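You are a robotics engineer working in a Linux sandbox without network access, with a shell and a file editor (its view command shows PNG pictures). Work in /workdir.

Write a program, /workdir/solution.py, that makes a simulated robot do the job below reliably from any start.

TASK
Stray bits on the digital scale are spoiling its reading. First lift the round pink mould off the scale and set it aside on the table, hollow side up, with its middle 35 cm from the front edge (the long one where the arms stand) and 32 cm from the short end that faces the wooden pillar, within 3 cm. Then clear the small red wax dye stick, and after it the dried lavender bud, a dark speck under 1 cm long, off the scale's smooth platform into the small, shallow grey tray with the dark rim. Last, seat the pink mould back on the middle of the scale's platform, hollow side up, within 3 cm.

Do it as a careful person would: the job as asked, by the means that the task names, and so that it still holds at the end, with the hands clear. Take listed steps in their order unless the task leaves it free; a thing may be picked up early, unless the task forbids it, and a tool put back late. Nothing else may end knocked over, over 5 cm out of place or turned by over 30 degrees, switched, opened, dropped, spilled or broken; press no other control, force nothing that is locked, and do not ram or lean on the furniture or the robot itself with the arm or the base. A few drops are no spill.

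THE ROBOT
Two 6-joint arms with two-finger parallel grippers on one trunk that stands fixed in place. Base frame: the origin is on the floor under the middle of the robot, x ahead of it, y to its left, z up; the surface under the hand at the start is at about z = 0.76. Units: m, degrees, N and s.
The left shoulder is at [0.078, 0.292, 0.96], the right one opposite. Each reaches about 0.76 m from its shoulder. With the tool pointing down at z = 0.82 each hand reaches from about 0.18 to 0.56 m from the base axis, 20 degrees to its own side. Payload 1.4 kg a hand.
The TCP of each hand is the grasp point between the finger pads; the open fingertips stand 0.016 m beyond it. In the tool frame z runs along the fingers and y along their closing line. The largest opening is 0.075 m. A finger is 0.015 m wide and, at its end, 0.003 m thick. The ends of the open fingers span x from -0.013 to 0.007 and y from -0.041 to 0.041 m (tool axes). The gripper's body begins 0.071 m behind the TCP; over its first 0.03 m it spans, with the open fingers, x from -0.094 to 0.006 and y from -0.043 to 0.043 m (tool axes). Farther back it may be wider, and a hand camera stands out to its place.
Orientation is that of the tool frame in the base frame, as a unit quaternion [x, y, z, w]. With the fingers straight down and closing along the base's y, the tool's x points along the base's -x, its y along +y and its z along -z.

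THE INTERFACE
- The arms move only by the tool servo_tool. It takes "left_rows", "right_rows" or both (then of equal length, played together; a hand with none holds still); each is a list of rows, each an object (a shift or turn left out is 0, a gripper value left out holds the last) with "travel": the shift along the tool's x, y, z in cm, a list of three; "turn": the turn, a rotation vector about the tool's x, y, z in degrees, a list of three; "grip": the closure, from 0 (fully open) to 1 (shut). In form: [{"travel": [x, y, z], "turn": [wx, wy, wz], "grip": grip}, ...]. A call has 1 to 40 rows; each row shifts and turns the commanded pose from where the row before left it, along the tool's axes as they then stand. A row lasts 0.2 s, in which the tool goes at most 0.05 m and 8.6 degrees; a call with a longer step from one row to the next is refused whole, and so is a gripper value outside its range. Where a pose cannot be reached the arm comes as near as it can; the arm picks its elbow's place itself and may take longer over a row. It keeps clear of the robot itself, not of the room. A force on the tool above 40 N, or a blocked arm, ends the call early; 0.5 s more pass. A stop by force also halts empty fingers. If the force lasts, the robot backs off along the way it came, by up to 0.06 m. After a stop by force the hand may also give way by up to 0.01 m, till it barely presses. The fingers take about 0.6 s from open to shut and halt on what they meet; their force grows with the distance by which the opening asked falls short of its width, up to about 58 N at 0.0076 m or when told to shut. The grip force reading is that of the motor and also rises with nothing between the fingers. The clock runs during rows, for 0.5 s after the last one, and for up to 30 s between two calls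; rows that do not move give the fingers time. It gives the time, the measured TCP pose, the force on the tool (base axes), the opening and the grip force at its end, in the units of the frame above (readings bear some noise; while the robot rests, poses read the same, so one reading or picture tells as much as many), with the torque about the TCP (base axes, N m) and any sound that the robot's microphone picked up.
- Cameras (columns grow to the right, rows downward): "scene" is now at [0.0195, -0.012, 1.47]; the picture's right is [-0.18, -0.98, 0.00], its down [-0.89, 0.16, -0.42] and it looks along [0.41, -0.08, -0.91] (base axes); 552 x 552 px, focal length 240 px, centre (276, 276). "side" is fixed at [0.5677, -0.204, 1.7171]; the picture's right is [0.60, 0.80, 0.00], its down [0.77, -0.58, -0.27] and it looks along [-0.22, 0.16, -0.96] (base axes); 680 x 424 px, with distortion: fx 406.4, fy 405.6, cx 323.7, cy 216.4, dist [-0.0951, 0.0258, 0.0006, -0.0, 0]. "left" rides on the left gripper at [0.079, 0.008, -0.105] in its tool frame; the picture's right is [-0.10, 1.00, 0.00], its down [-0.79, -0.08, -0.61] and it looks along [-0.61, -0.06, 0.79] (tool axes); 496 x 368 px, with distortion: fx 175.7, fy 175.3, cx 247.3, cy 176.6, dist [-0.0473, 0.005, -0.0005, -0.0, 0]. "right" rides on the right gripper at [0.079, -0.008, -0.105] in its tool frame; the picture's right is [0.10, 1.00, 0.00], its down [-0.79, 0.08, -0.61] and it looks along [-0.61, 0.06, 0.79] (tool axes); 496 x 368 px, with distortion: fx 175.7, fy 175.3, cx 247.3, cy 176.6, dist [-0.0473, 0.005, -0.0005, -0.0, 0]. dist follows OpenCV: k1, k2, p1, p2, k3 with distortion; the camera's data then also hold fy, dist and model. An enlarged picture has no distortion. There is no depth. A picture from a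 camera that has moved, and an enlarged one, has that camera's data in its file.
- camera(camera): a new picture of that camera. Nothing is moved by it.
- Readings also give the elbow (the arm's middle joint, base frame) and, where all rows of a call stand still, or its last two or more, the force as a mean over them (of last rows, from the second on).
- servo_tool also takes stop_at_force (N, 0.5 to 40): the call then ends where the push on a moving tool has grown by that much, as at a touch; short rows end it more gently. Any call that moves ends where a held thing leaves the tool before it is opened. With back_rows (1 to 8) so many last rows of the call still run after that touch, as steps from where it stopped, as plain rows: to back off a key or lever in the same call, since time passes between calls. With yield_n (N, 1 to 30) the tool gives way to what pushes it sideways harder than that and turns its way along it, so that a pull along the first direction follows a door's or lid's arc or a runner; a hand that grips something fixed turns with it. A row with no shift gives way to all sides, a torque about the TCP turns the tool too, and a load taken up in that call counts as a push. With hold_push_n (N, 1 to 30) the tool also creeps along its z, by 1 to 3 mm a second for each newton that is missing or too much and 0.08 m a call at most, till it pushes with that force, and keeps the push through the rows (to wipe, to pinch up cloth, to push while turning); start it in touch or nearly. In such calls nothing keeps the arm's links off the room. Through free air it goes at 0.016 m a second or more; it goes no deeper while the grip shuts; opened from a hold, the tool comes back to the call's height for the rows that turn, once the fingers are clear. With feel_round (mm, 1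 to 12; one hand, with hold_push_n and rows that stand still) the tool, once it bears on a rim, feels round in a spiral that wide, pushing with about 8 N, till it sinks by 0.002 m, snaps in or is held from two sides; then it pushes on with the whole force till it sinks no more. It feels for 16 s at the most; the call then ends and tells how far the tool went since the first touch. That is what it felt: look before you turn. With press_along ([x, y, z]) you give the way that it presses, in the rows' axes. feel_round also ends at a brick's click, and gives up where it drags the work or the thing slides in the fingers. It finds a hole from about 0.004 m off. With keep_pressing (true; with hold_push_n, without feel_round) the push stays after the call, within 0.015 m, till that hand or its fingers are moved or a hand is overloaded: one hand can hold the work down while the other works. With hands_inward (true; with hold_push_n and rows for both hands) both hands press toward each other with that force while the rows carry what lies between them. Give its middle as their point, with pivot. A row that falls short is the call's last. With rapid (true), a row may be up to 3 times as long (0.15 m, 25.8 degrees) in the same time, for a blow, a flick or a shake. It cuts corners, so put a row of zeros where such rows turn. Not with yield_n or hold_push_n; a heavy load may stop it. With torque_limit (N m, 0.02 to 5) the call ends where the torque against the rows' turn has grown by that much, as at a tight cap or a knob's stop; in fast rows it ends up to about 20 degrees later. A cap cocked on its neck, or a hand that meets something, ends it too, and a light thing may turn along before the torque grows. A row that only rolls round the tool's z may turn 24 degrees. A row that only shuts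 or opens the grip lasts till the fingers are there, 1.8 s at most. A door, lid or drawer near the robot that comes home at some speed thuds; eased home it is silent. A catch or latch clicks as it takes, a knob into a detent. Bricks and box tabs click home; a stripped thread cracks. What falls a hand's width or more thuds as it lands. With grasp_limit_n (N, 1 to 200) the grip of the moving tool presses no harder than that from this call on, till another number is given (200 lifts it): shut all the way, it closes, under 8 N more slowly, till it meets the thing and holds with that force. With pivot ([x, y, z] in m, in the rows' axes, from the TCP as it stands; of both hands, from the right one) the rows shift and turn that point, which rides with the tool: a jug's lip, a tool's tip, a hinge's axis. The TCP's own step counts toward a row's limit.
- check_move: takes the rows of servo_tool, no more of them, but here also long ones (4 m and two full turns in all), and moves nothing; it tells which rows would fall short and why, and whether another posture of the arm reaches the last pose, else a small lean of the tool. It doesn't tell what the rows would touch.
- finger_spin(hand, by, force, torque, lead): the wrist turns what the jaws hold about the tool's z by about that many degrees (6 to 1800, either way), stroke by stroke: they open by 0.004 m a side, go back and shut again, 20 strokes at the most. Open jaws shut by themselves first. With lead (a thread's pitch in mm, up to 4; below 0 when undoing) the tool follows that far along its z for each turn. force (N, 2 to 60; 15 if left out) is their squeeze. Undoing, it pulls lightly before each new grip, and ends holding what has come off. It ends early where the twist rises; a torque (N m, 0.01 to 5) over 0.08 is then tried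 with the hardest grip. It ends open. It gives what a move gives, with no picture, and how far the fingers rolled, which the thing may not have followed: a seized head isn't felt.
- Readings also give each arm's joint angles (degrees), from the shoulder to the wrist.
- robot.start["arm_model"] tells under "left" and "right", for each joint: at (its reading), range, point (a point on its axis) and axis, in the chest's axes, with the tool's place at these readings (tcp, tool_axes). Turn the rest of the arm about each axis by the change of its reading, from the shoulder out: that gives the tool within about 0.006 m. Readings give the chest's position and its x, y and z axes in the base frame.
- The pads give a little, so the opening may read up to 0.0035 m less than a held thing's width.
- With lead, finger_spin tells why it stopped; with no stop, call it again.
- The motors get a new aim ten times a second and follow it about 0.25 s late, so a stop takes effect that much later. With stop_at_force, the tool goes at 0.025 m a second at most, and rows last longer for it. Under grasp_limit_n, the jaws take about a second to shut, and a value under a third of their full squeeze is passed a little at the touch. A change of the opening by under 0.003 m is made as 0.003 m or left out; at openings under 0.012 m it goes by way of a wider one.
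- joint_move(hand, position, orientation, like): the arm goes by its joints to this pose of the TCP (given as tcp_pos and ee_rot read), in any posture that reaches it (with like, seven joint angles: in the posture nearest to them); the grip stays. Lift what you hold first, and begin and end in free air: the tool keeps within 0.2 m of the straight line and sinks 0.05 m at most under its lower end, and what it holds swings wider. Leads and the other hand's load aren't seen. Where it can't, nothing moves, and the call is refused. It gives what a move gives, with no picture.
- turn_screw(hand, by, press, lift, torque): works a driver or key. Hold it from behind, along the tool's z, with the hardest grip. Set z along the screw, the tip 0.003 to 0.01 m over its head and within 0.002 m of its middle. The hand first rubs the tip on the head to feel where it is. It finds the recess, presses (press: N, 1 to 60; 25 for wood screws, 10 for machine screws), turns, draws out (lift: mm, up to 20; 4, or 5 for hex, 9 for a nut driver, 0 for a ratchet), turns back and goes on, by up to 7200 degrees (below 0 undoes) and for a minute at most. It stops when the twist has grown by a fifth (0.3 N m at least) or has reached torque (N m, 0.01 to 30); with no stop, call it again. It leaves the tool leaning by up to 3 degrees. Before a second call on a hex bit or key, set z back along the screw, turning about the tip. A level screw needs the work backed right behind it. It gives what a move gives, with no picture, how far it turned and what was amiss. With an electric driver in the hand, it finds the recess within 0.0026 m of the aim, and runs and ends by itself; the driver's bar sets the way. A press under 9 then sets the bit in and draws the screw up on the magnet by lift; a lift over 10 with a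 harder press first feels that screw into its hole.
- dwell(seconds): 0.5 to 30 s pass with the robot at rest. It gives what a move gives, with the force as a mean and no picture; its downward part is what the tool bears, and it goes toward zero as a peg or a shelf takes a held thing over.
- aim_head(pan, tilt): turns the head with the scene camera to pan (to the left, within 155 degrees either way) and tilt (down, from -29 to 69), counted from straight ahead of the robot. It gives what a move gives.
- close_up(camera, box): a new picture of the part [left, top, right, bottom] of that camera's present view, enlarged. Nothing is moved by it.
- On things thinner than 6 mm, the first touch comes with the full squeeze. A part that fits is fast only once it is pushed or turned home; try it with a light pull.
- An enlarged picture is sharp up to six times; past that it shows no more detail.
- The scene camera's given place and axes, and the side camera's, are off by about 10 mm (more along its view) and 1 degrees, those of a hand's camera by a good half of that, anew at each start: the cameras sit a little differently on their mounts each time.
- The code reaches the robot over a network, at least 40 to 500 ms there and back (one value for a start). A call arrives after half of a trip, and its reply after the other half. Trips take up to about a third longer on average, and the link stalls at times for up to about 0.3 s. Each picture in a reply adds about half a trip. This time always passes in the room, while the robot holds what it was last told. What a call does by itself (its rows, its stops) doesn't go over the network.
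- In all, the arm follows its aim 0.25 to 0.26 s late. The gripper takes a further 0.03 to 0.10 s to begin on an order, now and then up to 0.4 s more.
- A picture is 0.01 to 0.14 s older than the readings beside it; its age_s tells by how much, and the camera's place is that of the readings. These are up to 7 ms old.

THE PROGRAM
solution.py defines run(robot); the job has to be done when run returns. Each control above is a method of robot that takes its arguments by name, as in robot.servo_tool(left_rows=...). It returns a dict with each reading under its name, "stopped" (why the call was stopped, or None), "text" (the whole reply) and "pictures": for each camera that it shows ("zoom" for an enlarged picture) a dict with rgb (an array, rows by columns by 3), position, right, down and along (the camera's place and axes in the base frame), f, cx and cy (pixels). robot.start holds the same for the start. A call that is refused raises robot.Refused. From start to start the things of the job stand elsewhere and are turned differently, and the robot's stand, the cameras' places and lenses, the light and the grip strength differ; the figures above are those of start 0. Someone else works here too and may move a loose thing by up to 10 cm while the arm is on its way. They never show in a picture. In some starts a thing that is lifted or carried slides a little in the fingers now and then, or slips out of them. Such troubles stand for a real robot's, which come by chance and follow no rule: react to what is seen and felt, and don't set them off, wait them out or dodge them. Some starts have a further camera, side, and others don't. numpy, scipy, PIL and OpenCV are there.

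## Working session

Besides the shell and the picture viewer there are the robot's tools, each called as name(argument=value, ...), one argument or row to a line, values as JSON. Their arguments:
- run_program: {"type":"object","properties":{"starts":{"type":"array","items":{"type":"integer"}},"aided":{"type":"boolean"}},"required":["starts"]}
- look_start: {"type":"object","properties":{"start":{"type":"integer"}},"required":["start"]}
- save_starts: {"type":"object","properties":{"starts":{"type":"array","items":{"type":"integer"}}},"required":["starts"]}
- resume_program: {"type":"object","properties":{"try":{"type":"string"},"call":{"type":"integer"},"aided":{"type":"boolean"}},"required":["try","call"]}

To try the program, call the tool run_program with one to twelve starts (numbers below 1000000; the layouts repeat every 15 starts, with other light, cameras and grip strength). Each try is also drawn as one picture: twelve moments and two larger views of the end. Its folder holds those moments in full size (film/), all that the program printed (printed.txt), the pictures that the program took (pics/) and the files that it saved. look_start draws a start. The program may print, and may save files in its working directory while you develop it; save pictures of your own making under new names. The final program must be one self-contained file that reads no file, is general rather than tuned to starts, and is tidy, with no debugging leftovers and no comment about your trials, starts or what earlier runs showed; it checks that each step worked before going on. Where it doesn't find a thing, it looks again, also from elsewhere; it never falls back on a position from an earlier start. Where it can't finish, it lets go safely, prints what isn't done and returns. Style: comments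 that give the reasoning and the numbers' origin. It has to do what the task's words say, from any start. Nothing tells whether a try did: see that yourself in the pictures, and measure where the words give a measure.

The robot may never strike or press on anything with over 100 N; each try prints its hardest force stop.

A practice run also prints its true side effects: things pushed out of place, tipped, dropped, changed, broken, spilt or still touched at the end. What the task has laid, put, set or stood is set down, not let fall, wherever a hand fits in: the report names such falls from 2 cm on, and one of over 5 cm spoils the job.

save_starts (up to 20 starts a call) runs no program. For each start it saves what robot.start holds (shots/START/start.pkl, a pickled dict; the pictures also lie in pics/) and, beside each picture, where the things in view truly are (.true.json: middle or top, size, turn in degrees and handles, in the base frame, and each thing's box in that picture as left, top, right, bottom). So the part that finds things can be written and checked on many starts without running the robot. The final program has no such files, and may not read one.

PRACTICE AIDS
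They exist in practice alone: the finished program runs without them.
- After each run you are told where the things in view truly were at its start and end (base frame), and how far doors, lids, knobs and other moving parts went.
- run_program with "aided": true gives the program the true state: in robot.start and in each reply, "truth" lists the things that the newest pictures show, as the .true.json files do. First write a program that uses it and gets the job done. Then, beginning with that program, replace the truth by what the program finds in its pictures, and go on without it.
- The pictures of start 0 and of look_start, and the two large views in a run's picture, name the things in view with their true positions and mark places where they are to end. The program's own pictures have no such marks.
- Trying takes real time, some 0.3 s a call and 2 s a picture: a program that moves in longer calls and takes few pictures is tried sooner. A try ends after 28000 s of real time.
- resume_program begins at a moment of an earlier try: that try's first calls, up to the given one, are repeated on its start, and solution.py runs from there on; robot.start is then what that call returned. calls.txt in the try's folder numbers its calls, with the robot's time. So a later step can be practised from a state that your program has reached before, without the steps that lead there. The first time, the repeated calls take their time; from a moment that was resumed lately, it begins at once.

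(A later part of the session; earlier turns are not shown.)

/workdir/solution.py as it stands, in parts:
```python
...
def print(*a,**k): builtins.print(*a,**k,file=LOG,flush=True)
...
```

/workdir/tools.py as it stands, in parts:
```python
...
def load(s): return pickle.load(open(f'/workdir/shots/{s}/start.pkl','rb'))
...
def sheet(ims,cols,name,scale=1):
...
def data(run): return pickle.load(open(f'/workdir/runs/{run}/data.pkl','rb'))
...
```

```bash
cd /workdir; ls; cat tools.py kin.py lib0.py
```

```text
V.pkl
items.pkl
kin.py
lib0.py
pics
runs
shots
solution.py
start0
t1.py
t2.py
t3.py
t4.py
t5.py
t6.py
t7.py
tools.py
v
import pickle, json, numpy as np, cv2
def load(s): return pickle.load(open(f'/workdir/shots/{s}/start.pkl','rb'))
def truth(s):
    out={}
    for c in ['scene','side','left','right']:
        try: t=json.load(open(f'/workdir/shots/{s}/pics/000_{c}.true.json'))
        except: continue
        for th in t['things']:
            k=th['name']+('_top' if 'top' in th else '')
            th=dict(th); th.pop('box',None)
            out.setdefault(k,[])
            if th not in out[k]: out[k].append(th)
    return out
def sheet(ims,cols,name,scale=1):
    h=max(i.shape[0] for i in ims); w=max(i.shape[1] for i in ims)
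    rows=(len(ims)+cols-1)//cols
    S=np.zeros((rows*h,cols*w,3),np.uint8)
    for k,i in enumerate(ims):
        if i.ndim==2: i=np.dstack([i]*3)
        S[k//cols*h:k//cols*h+i.shape[0],k%cols*w:k%cols*w+i.shape[1]]=i
    if scale!=1: S=cv2.resize(S,None,fx=scale,fy=scale,interpolation=cv2.INTER_AREA if scale<1 else cv2.INTER_CUBIC)
    cv2.imwrite(name,S[:,:,::-1])
import glob,os
def rd(f): return cv2.imread(f)[:,:,::-1].copy()
def pic(f):
    d=json.load(open(f[:-4]+'.json')); d={k:(np.array(v) if isinstance(v,list) else v) for k,v in d.items()}; d['rgb']=rd(f); return d
def runsheet(run,name,cols=3,sel=None,scale=1):
    fs=[f for f in sorted(glob.glob(f'/workdir/runs/{run}/pics/*.png')) if not os.path.basename(f).startswith('000')]
    if sel is not None: fs=[fs[i] for i in sel] if not isinstance(sel,slice) else fs[sel]
    ims=[]
    for f in fs:
        i=rd(f); cv2.putText(i,os.path.basename(f)[:-4],(4,16),0,0.55,(255,255,0),2); ims.append(i)
    sheet(ims,cols,name,scale)
def data(run): return pickle.load(open(f'/workdir/runs/{run}/data.pkl','rb'))
def projn(p,X):
    d=np.asarray(X)-p['position']; z=d@p['along']
    return np.stack([p['cx']+p['f']*(d@p['right'])/z,p['cy']+p['f']*(d@p['down'])/z],-1)
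def ortho(p,o,eu,ev,nu,nv):
    U,V=np.meshgrid(np.arange(nu),np.arange(nv))
    X=np.asarray(o)+U[...,None]*np.asarray(eu)+V[...,None]*np.asarray(ev)
    uv=projn(p,X).astype(np.float32)
    return cv2.remap(p['rgb'],uv[...,0],uv[...,1],cv2.INTER_CUBIC)
import numpy as np
from scipy.spatial.transform import Rotation as Rot
from scipy.optimize import least_squares
class Kin:
    def __init__(s,m,chest=(0,0,0.96)):
        s.at=np.array(m['at']); s.rng=np.array(m['range']); s.pt=np.array(m['point'])+chest; s.ax=np.array(m['axis'])
        s.tcp=np.array(m['tcp'])+chest; s.R0=np.array(m['tool_axes']).T
        s.free=[i for i in range(7) if s.rng[i,1]>s.rng[i,0]]
    def fk(s,q):
        p=s.tcp.copy(); R=s.R0.copy()
        for i in s.free[::-1]:
            Q=Rot.from_rotvec(s.ax[i]*np.radians(q[i]-s.at[i])).as_matrix()
            p=s.pt[i]+Q@(p-s.pt[i]); R=Q@R
        return p,R
    def ik(s,p,R,q0=None):
        q=(s.at if q0 is None else q0).copy()
        def f(x):
            q[s.free]=x; pp,RR=s.fk(q)
            return np.r_[pp-p,0.2*Rot.from_matrix(RR@R.T).as_rotvec()]
        r=least_squares(f,np.clip(q[s.free],s.rng[s.free,0]+.01,s.rng[s.free,1]-.01),bounds=(s.rng[s.free,0],s.rng[s.free,1]))
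        q[s.free]=r.x
        return q,np.linalg.norm(r.fun)
def ori(yaw,tilt):
    # yaw: heading of tool -x; tilt: fingers lean towards heading
    return (Rot.from_euler('z',yaw,degrees=True)*Rot.from_euler('y',-tilt,degrees=True)).as_matrix()@np.diag([-1,1,-1.])
import numpy as np, pickle, time
from scipy.spatial.transform import Rotation as Rot
np.set_printoptions(precision=4,suppress=True)
def proj(p,X):
    d=np.asarray(X)-p['position']; z=d@p['along']
    return np.array([p['cx']+p['f']*(d@p['right'])/z,p['cy']+p['f']*(d@p['down'])/z])
def ori(yaw,tilt):
    return (Rot.from_euler('z',yaw,degrees=True)*Rot.from_euler('y',-tilt,degrees=True)).as_matrix()@np.diag([-1,1,-1.])
def pose(r,h): return np.array(r[h+'_tcp_pos']),Rot.from_quat(r[h+'_ee_rot']).as_matrix()
def rows_to(p0,R0,p1,R1,step=0.03,turn=6,n=None):
    w=Rot.from_matrix(R0.T@R1).as_rotvec()
    n=n or int(max(1,np.ceil(np.linalg.norm(p1-p0)/step),np.ceil(np.degrees(np.linalg.norm(w))/turn)))
    rows=[];R=R0
    for i in range(n):
        rows.append({'travel':list(map(float,100*R.T@(p1-p0)/n)),'turn':list(map(float,np.degrees(w)/n))})
        R=R@Rot.from_rotvec(w/n).as_matrix()
    return rows
class Arm:
    def __init__(s,robot,h):
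        s.r=robot;s.h=h;s.p,s.R=pose(robot.start,h);s.last=robot.start
    def go(s,p,R=None,step=0.03,hold=0,tag='',**k):
        p=np.array(p,float);R=s.R if R is None else R
        rows=rows_to(s.p,s.R,p,R,step)+[{}]*hold
        r=s.r.servo_tool(**{s.h+'_rows':rows},**k); s.p,s.R=p,R; s.rep(r,tag); return r
    def rep(s,r,tag=''):
        s.last=r
        q,Q=pose(r,s.h)
        print(tag,s.h,'t',r['clock'],'cmd',s.p,'err mm',np.round((q-s.p)*1000,1),'deg',np.round(np.degrees(Rot.from_matrix(Q@s.R.T).as_rotvec()),1),'F',r[s.h+'_wrist_force'],'gap',r[s.h+'_finger_gap'],r[s.h+'_finger_force'],r['stopped'])
    def grip(s,g,hold=0,**k):
        r=s.r.servo_tool(**{s.h+'_rows':[{'grip':g}]+[{}]*hold},**k); s.rep(r,'grip'); return r
def zoom(robot,cam,p,X,half):
    u=proj(p,X); H,W=p['rgb'].shape[:2]; hv=half*H/W
    return robot.close_up(camera=cam,box=[int(u[0]-half),int(u[1]-hv),int(u[0]+half),int(u[1]+hv)])['pictures']['zoom']
```

```bash
cd /workdir; cat t1.py t2.py t4.py
```

```text
from tools import *
from scipy.spatial.transform import Rotation as Rot
from scipy import ndimage as ndi
np.set_printoptions(precision=2,suppress=True)
def pose(r): return np.array(r['right_tcp_pos']),Rot.from_quat(r['right_ee_rot']).as_matrix()
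def ray(p,uv):
    uv=np.asarray(uv,float)
    return p['along']+((uv[...,0:1]-p['cx'])/p['f'])*p['right']+((uv[...,1:2]-p['cy'])/p['f'])*p['down']
def tips(p,P,R,gap,dbg=None):
    g=cv2.GaussianBlur(p['rgb'].astype(np.float32).mean(2),(0,0),0.7)
    out=[]
    for sg in (-1,1):
        tip=P+R@[0.006,sg*(gap/2+0.0015),0.016]; base=P+R@[0.004,sg*(gap/2+0.008),-0.012]
        ut=projn(p,tip); ub=projn(p,base)
        lev=np.percentile(g[int(ub[1])-20:int(ub[1])+20,max(0,int(ub[0])-30):int(ub[0])+30],10)
        m=g<lev*1.5+15
        lab,n=ndi.label(m)
        yy,xx=np.nonzero(m); k=np.argmin((xx-ub[0])**2+(yy-ub[1])**2); l=lab[yy[k],xx[k]]
        yy,xx=np.nonzero(lab==l); s=np.abs(xx-ut[0])<min(70,p['f']*gap/0.145/2); yy,xx=yy[s],xx[s]
        ex=projn(p,tip+0.001*R[:,1])-ut; ex/=np.linalg.norm(ex); up=np.array([ex[1],-ex[0]])
        h=xx*up[0]+yy*up[1]; k=np.argmax(h)
        # refine at half level
        x0,y0=xx[k],yy[k]; S=4
        W=cv2.resize(cv2.getRectSubPix(g,(25,25),(float(x0),float(y0))),None,fx=S,fy=S,interpolation=cv2.INTER_CUBIC)
        bg=np.median(W[:6*S]); mm=W<(bg+lev)/2
        lab,n=ndi.label(mm); mm=lab==lab[14*S+2,12*S+2] if lab[14*S+2,12*S+2] else lab==lab[12*S+2,12*S+2]
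        y,x=np.nonzero(mm); x=(x+.5)/S-.5-12+x0; y=(y+.5)/S-.5-12+y0
        h=x*up[0]+y*up[1]; top=h>h.max()-p['f']*0.001/0.145
        u=ex*np.mean(x[top]*ex[0]+y[top]*ex[1])+up*h.max()
        out.append(u)
    return np.array(out)
for s in [0,1,3,8,9,12]:
    D=data(f'005_start{s}'); p=D['fing']; P,R=pose(p['read']); gap=p['read']['right_finger_gap']
    u=tips(p,P,R,gap)
    d=ray(p,u+.5)@R; c=(p['position']-P)@R
    # two tips differ only along y
    A=np.c_[-d[0],d[1]]; t=np.linalg.lstsq(A,[0,gap+0.003,0],rcond=None)[0]
    print(s,u.ravel(),c*1000,(c+t[0]*d[0])*1000,(c+t[1]*d[1])*1000,p['f'])
import re
for f,gap in [('025',0.0148),('027',0.0371),('029',0.0749)]:
    p=pic(f'runs/004_start0/pics/{f}_zoom.png'); R=Rot.from_euler('z',30,degrees=True).as_matrix()@np.diag([-1,1,-1.]); P=np.array([0.251,-0.199,0.8992])
    u=tips(p,P,R,gap); print(gap,u.ravel(),np.linalg.norm(u[0]-u[1]))
exec(open('t1.py').read().split('for s in [0,1,3')[0])
from scipy.optimize import least_squares
def calib(D):
    p=D['fing']; P,R=pose(p['read']); gap=p['read']['right_finger_gap']
    u=tips(p,P,R,gap); d=ray(p,u+.5)@R; c=(p['position']-P)@R
    t=np.linalg.lstsq(np.c_[-d[0],d[1]],[0,gap+0.0034,0],rcond=None)[0]
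    return np.array([0.006,0,0.016])-(c+(t[0]*d[0]+t[1]*d[1])/2)
def mould_pts(r=0.0365,h=0.022,et=0.003,eb=0.001):
    a=np.linspace(0,2*np.pi,72,endpoint=False); P=[]
    for t in np.radians([0,30,60,90]):
        for rr,z in [(r-et+et*np.cos(t),h/2-et+et*np.sin(t)),(r-eb+eb*np.cos(t),-h/2+eb-eb*np.sin(t))]:
            P.append(np.c_[rr*np.cos(a),rr*np.sin(a),0*a+z])
    return np.vstack(P)
def stick_pts(l=0.06,w=0.02,h=0.013,e=0.0025):
    d=np.array([[np.cos(a)*np.cos(b),np.sin(a)*np.cos(b),np.sin(b)] for a in np.radians([0,30,60,90]) for b in np.radians([0,30,60,90])])
    return np.vstack([(np.array([l,w,h])/2-e+e*d)*[i,j,k] for i in(-1,1) for j in(-1,1) for k in(-1,1)])
def blobs(p):
    f=cv2.GaussianBlur(p['rgb'].astype(np.float32),(0,0),0.8); r,g,b=f[...,0],f[...,1],f[...,2]
    red=(r-g)/(r+g+20)
    lab,n=ndi.label(red>0.22)
    out=[]
    for l in range(1,n+1):
        m=lab==l
        if m.sum()<150: continue
        out.append((m,np.median((b-g)[m]/(r-g)[m]),np.median(red[m]),np.median(r[m])))
    return out,f
def outline(p,m,f):
    m=ndi.binary_fill_holes(m)
    c=max(cv2.findContours(m.astype(np.uint8),cv2.RETR_EXTERNAL,cv2.CHAIN_APPROX_NONE)[0],key=len)[:,0].astype(float)
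    t=np.roll(c,-3,0)-np.roll(c,3,0); n=np.c_[-t[:,1],t[:,0]]; n/=np.linalg.norm(n,axis=1,keepdims=True)+1e-9
    if np.mean(np.sum(n*(c-c.mean(0)),1))<0: n=-n
    k=max(1,len(c)//150); c,n=c[::k],n[::k]
    s=np.arange(-4,4.1,0.5); Q=c[:,None]+s[None,:,None]*n[:,None]
    V=cv2.remap(f,Q[...,0].astype(np.float32),Q[...,1].astype(np.float32),cv2.INTER_LINEAR)
    d=V[...,0]-V[...,1]; half=(d[:,0]+d[:,-1])/2
    pos=-4+0.5*np.clip((d-d[:,-1:])/(d[:,:1]-d[:,-1:]+1e-6),0,1)[:,1:].sum(1)+0.25
    H,W=m.shape
    ok=(V[:,-1].mean(1)>60)&(c.min(1)>5)&(c[:,0]<W-6)&(c[:,1]<H-6)&(d[:,0]>2*np.abs(d[:,-1]))
    return (c+pos[:,None]*n)[ok]+0.5
def hull_dist(uv,c):
    h=uv[cv2.convexHull(uv.astype(np.float32),returnPoints=False)[:,0]]
    e=np.roll(h,-1,0)-h; L=np.linalg.norm(e,axis=1); k=L>1e-3; n=np.c_[e[k,1],-e[k,0]]/L[k,None]
    return np.max(c@n.T-np.sum(n*h[k],1),1)
def fit(p,c,M,X0,R0,sig=6):
    def f(x):
        R=Rot.from_rotvec(np.radians(x[3:])).as_matrix()@R0
        return np.r_[hull_dist(projn(p,M@R.T+X0+x[:3]/1000),c),x[3:]/sig]
    r=least_squares(f,np.zeros(6),loss='soft_l1',f_scale=0.7,diff_step=None,jac='3-point',x_scale=1)
    return X0+r.x[:3]/1000,r.x[3:],np.median(np.abs(r.fun[:-3]))
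if __name__=='__main__':
  items={'m':[],'s':[]}
  for s in [0,1,3,8,9,12]:
    D=data(f'005_start{s}'); off=calib(D); T=D['truth']; mt=np.array(T['seven-petal silicone mould']['centre']); st=np.array(T['wax dye stick']['centre'])
    print('start',s,off*1000)
    for n in ['scene_scale','over_z','mould_z','stick_z','stick','bud']:
        p=dict(D[n]); P,R=pose(p['read'])
        if n[:5]!='scene': p['position']=p['position']+R@off
        B,f=blobs(p)
        for m,hue,red,r in B:
            if r<140: continue
            kind='m' if hue>0.2 else 's'
            c=outline(p,m,f); tr=mt if kind=='m' else st
            if len(c)<60: continue
            d=ray(p,c.mean(0)); X0=p['position']+d*(tr[2]-p['position'][2])/d[2]
            X,w,e=fit(p,c,mould_pts() if kind=='m' else stick_pts(),X0,np.eye(3))
            print(f'  {n:12s}',kind,'hue %.2f red %.2f'%(hue,red),len(c),'dX',(X-tr)*1000,'w',w,'e %.2f'%e)
            items[kind].append((s,n,{k:v for k,v in p.items() if k!='rgb'},c,X,w))
  pickle.dump(items,open('items.pkl','wb'))
from t2 import *
np.set_printoptions(precision=1,suppress=True)
PAR=dict(hx=71.2,y0=-95.,y1=94.5,oy=-114.9,oz=-16.1,ang=40.,pl=-65.,pr=41.5,pv=15.4,ll=-31.7,lr=8.4,lv=8.4)
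def model(q=PAR):
    P=[];N=[];K=[]
    ev=np.array([0,-np.cos(np.radians(q['ang'])),-np.sin(np.radians(q['ang']))]); o=np.array([0,q['oy'],q['oz']]); ex=np.array([1.,0,0]); ey=np.array([0,1.,0])
    def line(a,b,n,kind):
        for t in np.linspace(0,1,n): P.append(a+(b-a)*t); N.append(b-a); K.append(kind)
    def sl(u,v): return o+u*ex+v*ev
    def box(c,kind,ns,trim):
        for i in range(4):
            a,b=c[i],c[(i+1)%4]; t=(b-a)/np.linalg.norm(b-a)*trim
            if ns[i]: line(a+t,b-t,ns[i],kind)
    # counter-clockwise from above
    box([sl(q['ll'],q['lv']),sl(q['lr'],q['lv']),sl(q['lr'],-q['lv']),sl(q['ll'],-q['lv'])],1,[8,4,8,4],3)
    line(sl(-56,q['pv']),sl(26,q['pv']),14,-1); line(sl(26,-q['pv']),sl(-56,-q['pv']),14,-1); line(sl(q['pl'],-7),sl(q['pl'],7),5,-1); line(sl(q['pr'],2),sl(q['pr'],-2),3,-1)
    hx=q['hx']; box([np.array(v,float) for v in[(-hx,q['y0'],0),(hx,q['y0'],0),(hx,q['y1'],0),(-hx,q['y1'],0)]],0,[20,28,20,28],5)
    N=np.array(N); return np.array(P)/1000,N/np.linalg.norm(N,axis=1,keepdims=True),np.array(K)
def edges(p,f,X,T,K,rng):
    u=projn(p,X); t=projn(p,X+0.001*T)-u; t/=np.linalg.norm(t,axis=1,keepdims=True); n=np.c_[-t[:,1],t[:,0]]  # outward
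    s=np.arange(-rng-2,rng+2.01,0.5); V=0
    for a in(-1.5,0,1.5):
        Q=(u[:,None]+s[None,:,None]*n[:,None]+a*t[:,None]-.5).astype(np.float32)
        V=V+cv2.remap(f,Q[...,0],Q[...,1],cv2.INTER_LINEAR,borderMode=cv2.BORDER_REPLICATE)/3
    Lg=np.log(V+8); lum=Lg.mean(2); gr=Lg[...,1]-(Lg[...,0]+Lg[...,2])/2
    dl=lum[:,:-4]-lum[:,4:]; dg=gr[:,:-4]-gr[:,4:]; ss=s[2:-2]
    lin=V.mean(2); dv=(lin[:,:-4]-lin[:,4:])/(np.median(lin,axis=1,keepdims=True)+8)
    S=np.where(K[:,None]==0,np.hypot(dv,4*np.maximum(dg,0)),K[:,None]*dv)
    bad=(ndi.minimum_filter1d(lin,13,axis=1)<62)|(ndi.maximum_filter1d(Lg[...,0]-Lg[...,1],13,axis=1)>0.12)
    S=np.where((K[:,None]==0)&bad[:,2:-2],0,S)
    k=np.argmax(S*np.exp(-0.5*(ss/rng)**2),1); k=np.clip(k,1,len(ss)-2); i=np.arange(len(k))
    a,b,c=S[i,k-1],S[i,k],S[i,k+1]; d=ss[k]+0.5*np.clip(0.5*(a-c)/np.minimum(a-2*b+c,-1e-6),-1,1)
    H,W=f.shape[:2]
    ok=(b>np.where(K==0,0.05,0.2))&(a>0)&(c>0)&(np.abs(d)<rng)&(u.min(1)>4)&(u[:,0]<W-4)&(u[:,1]<H-4)
    return u+d[:,None]*n,n,ok
def find_lcd(p):
    g=cv2.GaussianBlur(p['rgb'].astype(np.float32).mean(2),(0,0),0.6); out=[]
    ref=np.percentile(g,80)
    for th in(0.5,0.62):
        cs,h=cv2.findContours((g<th*ref).astype(np.uint8),cv2.RETR_CCOMP,cv2.CHAIN_APPROX_NONE)
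        for c,hh in zip(cs,h[0]):
            A=cv2.contourArea(c)
            if hh[3]<0 or A<40 or A<0.85*cv2.contourArea(cv2.convexHull(c)): continue
            m=np.zeros(g.shape,np.uint8); cv2.drawContours(m,[c],0,1,-1); col=np.log(np.median(p['rgb'][m>0],0)+8)
            out.append((col[1]-(col[0]+col[2])/2,c[:,0].astype(float)+.5,A))
    return sorted(out,key=lambda o:-o[0])
def fit_scale(p,c0,R0,sig=(30,8)):
    P,T,K=model(); want=cv2.contourArea(cv2.convexHull(projn(p,P[K==1]@R0.T+c0).astype(np.float32))); best=None
    for L in [l for l in find_lcd(p) if 0.5<l[2]/want<2][:6]:
        r=fit_scale1(p,c0,R0,sig,[L])
        if best is None or sum(r['good'])>sum(best['good']): best=r
        if sum(r['good'])>90: break
    return best
def fit_scale1(p,c0,R0,sig,L,init=True):
    f=cv2.GaussianBlur(p['rgb'].astype(np.float32),(0,0),0.7); P,T,K=model()
    x=np.zeros(6); lc=P[K==1].mean(0)
    if init:
        if not L: return None
        u=L[0][1].mean(0); d=ray(p,u); X=c0+R0@lc; x[:3]=(p['position']+d*((X-p['position'])@p['along'])-X)*1000
    def place(x):
        R=Rot.from_rotvec(np.radians(x[3:])).as_matrix()@R0; return c0+R0@lc+x[:3]/1000-R@lc,R
    for rng,full in[(.005,0),(.003,0),(.008,1),(.005,1),(.003,1),(.0015,1),(.0015,1)]:
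        c,R=place(x); k=(K!=0)|bool(full); px=max(2.5,rng*p['f']/np.linalg.norm(c-p['position']))
        u,n,ok=edges(p,f,P[k]@R.T+c,T[k]@R.T,K[k],px); PP=P[k][ok]; u,n=u[ok],n[ok]
        def res(x):
            c,R=place(x); return np.r_[np.sum((projn(p,PP@R.T+c)-u)*n,1),0.5*x[:3]/sig[0],0.5*x[3:]/sig[1]]
        r=least_squares(res,x,loss='cauchy',f_scale=max(.5,px/5)); x=r.x
    c,R=place(x); e=r.fun[:-6]
    return dict(c=c,R=R,w=x[3:],ok=ok,u=u,n=n,e=e,good=[int(np.sum(np.abs(e[K[ok]==k])<0.8)) for k in(1,-1,0)])
def draw(p,r):
    im=p['rgb'].copy(); P,T,K=model()
    if r:
        for u in projn(p,P@r['R'].T+r['c']): cv2.circle(im,(int(u[0]),int(u[1])),1,(0,0,255),-1)
        for u,e in zip(r['u'],r['e']): im[int(u[1]),int(u[0])]=(0,255,0) if abs(e)<.8 else (255,0,0)
    return im
if __name__=='__main__':
  ims=[]
  for s in [0,1,3,8,9,12]:
    D=data(f'005_start{s}'); off=calib(D); c=np.array(D['truth']['scale platform_top']['top'])
    for n in ['scene_scale','over','bud']:
        p=dict(D[n]); P,R=pose(p['read'])
        if n[:5]!='scene': p['position']=p['position']+R@off
        r=fit_scale(p,c,np.eye(3),(30,1.5) if n[0]=='s' else (30,8)); ims.append(draw(p,r)[:400,:500])
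        if r: print(s,n,(r['c']-c)*1000,r['w'],r['good'],'%.2f'%np.median(np.abs(r['e'])))
  sheet(ims[:9],3,'v/a.png')
```

```bash
cd /workdir; cat t5.py t6.py; cat solution.py | tail -80
```

```text
from t4 import *
def allviews():
  V=[]
  for run in [f'005_start{s}' for s in [0,1,3,8,9,12]]+[f'006_start{s}' for s in [0,1,8]]:
    D=data(run); off=calib(D); c=np.array(D['truth']['scale platform_top']['top'])
    for n in D:
        if n not in('scene_scale','over','over_z','bud') and n[0] not in 'pq': continue
        p=dict(D[n]); P,R=pose(p['read'])
        if n[:5]!='scene': p['position']=p['position']+R@off
        r=fit_scale(p,c,np.eye(3),(30,1.5) if n[0]=='s' else (30,8))
        if r and sum(r['good'])>60: V.append((run,n,p,c,r))
        else: print('fail',run,n,r and r['good'])
  return V
if __name__=='__main__':
  for it in range(2):
    V=allviews(); keys=list(PAR); W=[v for v in V if v[1][0]!='q']
    # Gauss-Newton with numeric jacobian
    x=np.r_[[PAR[k] for k in keys],np.zeros(6*len(W))]; nk=len(keys)
    def res(i,q,y):
        run,n,p,c,r=W[i]; P=model(dict(zip(keys,q)))[0][r['ok']]
        R=Rot.from_rotvec(np.radians(y[3:])).as_matrix()@r['R']
        return np.sum((projn(p,P@R.T+r['c']+y[:3]/1000)-r['u'])*r['n'],1)
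    for g in range(4):
        H=np.zeros((len(x),len(x))); b=np.zeros(len(x))
        for i in range(len(W)):
            idx=np.r_[np.arange(nk),nk+6*i+np.arange(6)]; z=x[idx]; e=res(i,z[:nk],z[nk:])
            J=np.array([(res(i,(z+d)[:nk],(z+d)[nk:])-e)/1e-3 for d in 1e-3*np.eye(nk+6)]).T; w=1/(1+(e/.5)**2)
            H[np.ix_(idx,idx)]+=J.T@(J*w[:,None]); b[idx]+=J.T@(e*w)
        # gauge: platform 190 long, centred
        for k,val in(('y0',-95),('y1',95)):
            j=keys.index(k); H[j,j]+=1e6; b[j]+=1e6*(x[j]-val)
        x-=np.linalg.solve(H+1e-3*np.eye(len(x)),b)
    PAR.update(zip(keys,x[:nk])); print({k:round(float(v),2) for k,v in PAR.items()})
  V=allviews()
  for run,n,p,c,r in V:
    if n[0] in 'so' or run=='006_start1': print(run,n,(r['c']-c)*1000,r['w'],r['good'])
  pickle.dump((PAR,V),open('V.pkl','wb'))
from t4 import *
from kin import Kin
PAR,V=pickle.load(open('V.pkl','rb'))
def jac(K,q):
    # columns: [dp at tip; rotation] per degree
    p,R=K.fk(q); tip=p+R@[0.006,0,0.016]; J=[]
    for i in K.free:
        qq=q.copy(); qq[i]+=0.01; p2,R2=K.fk(qq)
        J.append(np.r_[(p2+R2@[0.006,0,0.016]-tip)*1000,np.degrees(Rot.from_matrix(R2@R.T).as_rotvec())]/0.01)
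    return np.array(J).T
for s in [0,1,8]:
    K=Kin(load(s)['arm_model']['right']); A=[];B=[];N=[]
    for run,n,p,c,r in V:
        if not run.endswith(f'start{s}') or n[0] in 's' or (n[0]=='q' and n not in('q0','q1')): continue
        P,R=pose(p['read']); tip=P+R@[0.006,0,0.016]; q=np.array(p['read']['right_joint angles'])
        true=c+r['R'].T@(tip-r['c']); b=np.r_[(true-tip)*1000,-r['w']]
        J=jac(K,q)
        A.append(np.c_[J,np.r_[np.zeros((3,3)),R],np.r_[R,np.zeros((3,3))],np.r_[np.eye(3),np.zeros((3,3))]]); B.append(b); N.append(n)
    A=np.array(A);B=np.array(B)
    sig=np.r_[[2]*6,[.6]*3,[1]*3,[3]*3]; w=1/np.array([1,1,1,.2,.2,.2])
    def solve(idx):
        a=(A[idx]*w[None,:,None]).reshape(-1,A.shape[2]); return np.linalg.solve(a.T@a+np.diag(1/sig**2),a.T@(B[idx]*w).ravel())
    x=solve(np.arange(len(A))); x1=solve([N.index('p0')]); print('start',s,x,'\n one',x1)
    for a,b,n in zip(A,B,N): print(' ',n,b,'all',b-a@x,'one',b-a@x1)
import numpy as np, pickle, time
from scipy.spatial.transform import Rotation as Rot
np.set_printoptions(precision=4,suppress=True)
def proj(p,X):
    d=np.asarray(X)-p['position']; z=d@p['along']
    return np.array([p['cx']+p['f']*(d@p['right'])/z,p['cy']+p['f']*(d@p['down'])/z])
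def ori(yaw,tilt):
    return (Rot.from_euler('z',yaw,degrees=True)*Rot.from_euler('y',-tilt,degrees=True)).as_matrix()@np.diag([-1,1,-1.])
def pose(r,h): return np.array(r[h+'_tcp_pos']),Rot.from_quat(r[h+'_ee_rot']).as_matrix()
def rows_to(p0,R0,p1,R1,step=0.03,turn=6,n=None):
    w=Rot.from_matrix(R0.T@R1).as_rotvec()
    n=n or int(max(1,np.ceil(np.linalg.norm(p1-p0)/step),np.ceil(np.degrees(np.linalg.norm(w))/turn)))
    rows=[];R=R0
    for i in range(n):
        rows.append({'travel':list(map(float,100*R.T@(p1-p0)/n)),'turn':list(map(float,np.degrees(w)/n))})
        R=R@Rot.from_rotvec(w/n).as_matrix()
    return rows
class Arm:
    def __init__(s,robot,h):
        s.r=robot;s.h=h;s.p,s.R=pose(robot.start,h);s.last=robot.start
    def go(s,p,R=None,step=0.03,hold=0,tag='',**k):
        p=np.array(p,float);R=s.R if R is None else R
        rows=rows_to(s.p,s.R,p,R,step)+[{}]*hold
        r=s.r.servo_tool(**{s.h+'_rows':rows},**k); s.p,s.R=p,R; s.rep(r,tag); return r
    def rep(s,r,tag=''):
        s.last=r
        q,Q=pose(r,s.h)
        print(tag,s.h,'t',r['clock'],'cmd',s.p,'err mm',np.round((q-s.p)*1000,1),'deg',np.round(np.degrees(Rot.from_matrix(Q@s.R.T).as_rotvec()),1),'F',r[s.h+'_wrist_force'],'gap',r[s.h+'_finger_gap'],r[s.h+'_finger_force'],r['stopped'])
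    def grip(s,g,hold=0,**k):
        r=s.r.servo_tool(**{s.h+'_rows':[{'grip':g}]+[{}]*hold},**k); s.rep(r,'grip'); return r
def zoom(robot,cam,p,X,half):
    u=proj(p,X); H,W=p['rgb'].shape[:2]; hv=half*H/W
    return robot.close_up(camera=cam,box=[int(u[0]-half),int(u[1]-hv),int(u[0]+half),int(u[1]+hv)])['pictures']['zoom']
import builtins
LOG=open('log.txt','w')
def print(*a,**k): builtins.print(*a,**k,file=LOG,flush=True)
def run(robot):
    s=robot.start
    T={}
    for t in s['truth']: T.setdefault(t['name']+('_top' if 'top' in t else ''),t)
    c=np.array(T['scale platform_top']['top'])
    D={'truth':T,'arm':s['arm_model']['right']}
    def keep(n,p,arm=None):
        D[n]=dict(p); D[n]['read']={k:v for k,v in A.last.items() if k.startswith('right')}
        return p
    def full(n,box=[70,0,426,264]):
        return keep(n,robot.close_up(camera='right',box=box)['pictures']['zoom'])
    L=Arm(robot,'left');A=Arm(robot,'right')
    L.go([0.3,0.45,0.96])
    A.go([0.22,-0.3,0.93],ori(0,0),hold=2)
    keep('fing',robot.close_up(camera='right',box=[172,120,322,231])['pictures']['zoom'])
    A.grip(1)
    poses=[((-0.05,-0.07,0.90),90,5),((-0.05,-0.07,0.86),90,10),((-0.03,-0.10,0.90),60,5),((0.0,-0.10,0.88),30,10),((0.02,-0.08,0.88),0,18),((-0.03,-0.15,0.88),0,5),
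       ((0.06,-0.18,0.86),20,15),((0.08,-0.12,0.87),70,25),((-0.04,-0.2,0.85),110,0),((-0.08,-0.24,0.84),60,0),((0.0,-0.05,0.88),120,30),((0.0,-0.04,0.88),60,32),((-0.05,-0.07,0.90),90,5)]
    for i,(d,y,t) in enumerate(poses):
        A.go(np.r_[c[:2]+d[:2],d[2]],ori(y,t),hold=2)
        full(f'p{i}',[0,0,496,368] if i in(4,5,6,7,9) else [70,0,426,264])
    p0=A.p+[0,0,-0.03]
    for i,d in enumerate([(0,0,0),(.01,0,0),(0,0,0),(-.01,0,0),(0,0,0),(0,.01,0),(0,0,0),(0,-.01,0),(0,0,0),(0,0,-.02),(0,0,0)]):
        A.go(p0+d,hold=2); full(f'q{i}')
    pickle.dump(D,open('data.pkl','wb'))
```

```bash
cd /workdir; python -c "
from tools import *
D=data('005_start0')
print({k:(v['rgb'].shape, round(v['f'])) for k,v in D.items() if k!='truth'})
sheet([D[k]['rgb'] for k in ['scene','scene_scale','scene_tray','over','over_z','mould','mould_z','bud','tray']],3,'v/a.png')
print(D['truth'].keys())
for k,v in D['truth'].items(): print(k,{a:b for a,b in v.items() if a!='name'})
import pickle
print(pickle.load(open('V.pkl','rb'))[0])
s=load(0); print(s.keys()); print(s['arm_model']['right'])
"
```

```text
{'fing': ((369, 496, 3), 573), 'scene': ((552, 552, 3), 240), 'scene_scale': ((552, 552, 3), 1202), 'scene_tray': ((552, 552, 3), 601), 'over': ((369, 496, 3), 156), 'over_z': ((369, 496, 3), 378), 'mould': ((369, 496, 3), 156), 'mould_z': ((369, 496, 3), 375), 'stick': ((369, 496, 3), 156), 'stick_z': ((369, 496, 3), 380), 'bud': ((369, 496, 3), 156), 'bud_z': ((369, 496, 3), 863), 'tray': ((369, 496, 3), 156), 'tray_z': ((369, 496, 3), 378)}
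dict_keys(['seven-petal silicone mould', 'white desk top_top', 'wax dye stick', 'small weighing tray_top', 'scale platform_top', 'digital scale', 'tare button', 'scale power button', 'small weighing tray', 'steel tray', 'lockable drawer', 'large fresh five-petal wax flower', 'five-petal silicone mould', 'wax rose', 'blue hand fan rotor'])
seven-petal silicone mould {'centre': [0.4, 0.158, 0.812], 'size': [0.073, 0.073, 0.022], 'yaw': -90.0, 'tilt': 0, 'foot_top_z': [0.801, 0.823]}
white desk top_top {'top': [0.39, -0.2, 0.76], 'size': [0.34, 0.38], 'yaw': -90.0}
wax dye stick {'centre': [0.425, 0.063, 0.807], 'size': [0.02, 0.06, 0.013], 'yaw': -90.0, 'tilt': 0, 'foot_top_z': [0.801, 0.814]}
small weighing tray_top {'top': [0.415, -0.13, 0.763], 'size': [0.056, 0.088], 'yaw': -131.0}
scale platform_top {'top': [0.4, 0.118, 0.801], 'size': [0.17, 0.132], 'yaw': -90.0}
digital scale {'centre': [0.4, 0.102, 0.78], 'size': [0.146, 0.227, 0.041], 'yaw': 0.0, 'tilt': 0, 'foot_top_z': [0.76, 0.801]}
tare button {'centre': [0.35, 0.004, 0.783], 'handles': [[0.35, 0.003, 0.785]], 'moves': 'slides', 'axis': [0.0, 0.64, -0.76], 'now': -0.0, 'shut_open': [0.0, 0.002]}
scale power button {'centre': [0.456, 0.005, 0.784], 'handles': [[0.456, 0.004, 0.785]], 'moves': 'slides', 'axis': [0.0, 0.64, -0.76], 'now': -0.0, 'shut_open': [0.0, 0.002]}
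small weighing tray {'centre': [0.415, -0.13, 0.766], 'size': [0.066, 0.098, 0.012], 'yaw': -131.0, 'tilt': 0, 'foot_top_z': [0.76, 0.771]}
steel tray {'centre': [0.625, 0.235, 0.769], 'size': [0.25, 0.19, 0.018], 'yaw': -90.0, 'tilt': 0, 'foot_top_z': [0.76, 0.778]}
lockable drawer {'centre': [0.344, -0.017, 0.64], 'handles': [[0.183, -0.017, 0.596]], 'moves': 'slides', 'axis': [-1.0, 0.0, 0.0], 'now': 0.0, 'shut_open': [0.0, 0.33]}
large fresh five-petal wax flower {'centre': [0.65, 0.285, 0.778], 'size': [0.043, 0.043, 0.019], 'yaw': -90.0, 'tilt': 0, 'foot_top_z': [0.769, 0.788]}
five-petal silicone mould {'centre': [0.65, 0.285, 0.777], 'size': [0.076, 0.076, 0.026], 'yaw': -90.0, 'tilt': 0, 'foot_top_z': [0.764, 0.79]}
wax rose {'centre': [0.55, 0.415, 0.775], 'size': [0.038, 0.037, 0.03], 'yaw': -90.0, 'tilt': 0, 'foot_top_z': [0.76, 0.79]}
blue hand fan rotor {'centre': [0.659, -0.165, 0.803], 'moves': 'turns', 'axis': [0.0, 0.0, 1.0], 'pivot': [0.659, -0.165, 0.803], 'now': 0.0, 'shut_open': [0.0, 360.0]}
{'hx': np.float64(71.70294080047982), 'y0': np.float64(-95.00000000128252), 'y1': np.float64(95.0000000013098), 'oy': np.float64(-114.21017380257774), 'oz': np.float64(-16.958689846191326), 'ang': np.float64(39.963817877556785), 'pl': np.float64(-66.14035124957569), 'pr': np.float64(41.619601302516955), 'pv': np.float64(15.877103545846035), 'll': np.float64(-32.35048288760846), 'lr': np.float64(8.220639596683228), 'lv': np.float64(8.739579948523302)}
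dict_keys(['stopped', 'text', 'clock', 'left_tcp_pos', 'left_ee_rot', 'left_wrist_force', 'left_wrist_torque', 'left_finger_gap', 'left_finger_force', 'left_joint angles', 'left_elbow', 'right_tcp_pos', 'right_ee_rot', 'right_wrist_force', 'right_wrist_torque', 'right_finger_gap', 'right_finger_force', 'right_joint angles', 'right_elbow', 'chest position', 'chest axes', 'head pan, tilt', 'pictures', 'arm_model'])
{'at': [29.08, 12.37, 0.0, 92.34, 75.95, 89.81, 29.17], 'range': [[-148.0, 173.0], [-88.0, 118.0], [0.0, 0.0], [2.0, 175.0], [-88.0, 88.0], [2.0, 178.0], [-118.0, 118.0]], 'point': [[0.06, -0.3, -0.0409], [0.0775, -0.2903, 0.0], [0.0775, -0.2903, 0.0], [0.1269, -0.2628, 0.2579], [0.3473, -0.1402, 0.2537], [0.3811, -0.1214, 0.1792], [0.3462, -0.1407, 0.1444]], 'axis': [[0.0, 0.0, 1.0], [-0.4861, 0.8739, 0.0], [0.0, 0.0, 0.0], [-0.4861, 0.8739, 0.0], [-0.4861, 0.8739, 0.0], [-0.8739, -0.486, 0.0115], [-0.0117, -0.0027, -0.9999]], 'slides': [False, False, False, False, False, False, False], 'tcp': [0.3006, -0.141, 0.0139], 'tool_axes': [[-0.9999, 0.0016, 0.0117], [0.0016, 1.0, -0.0027], [-0.0117, -0.0027, -0.9999]]}
```

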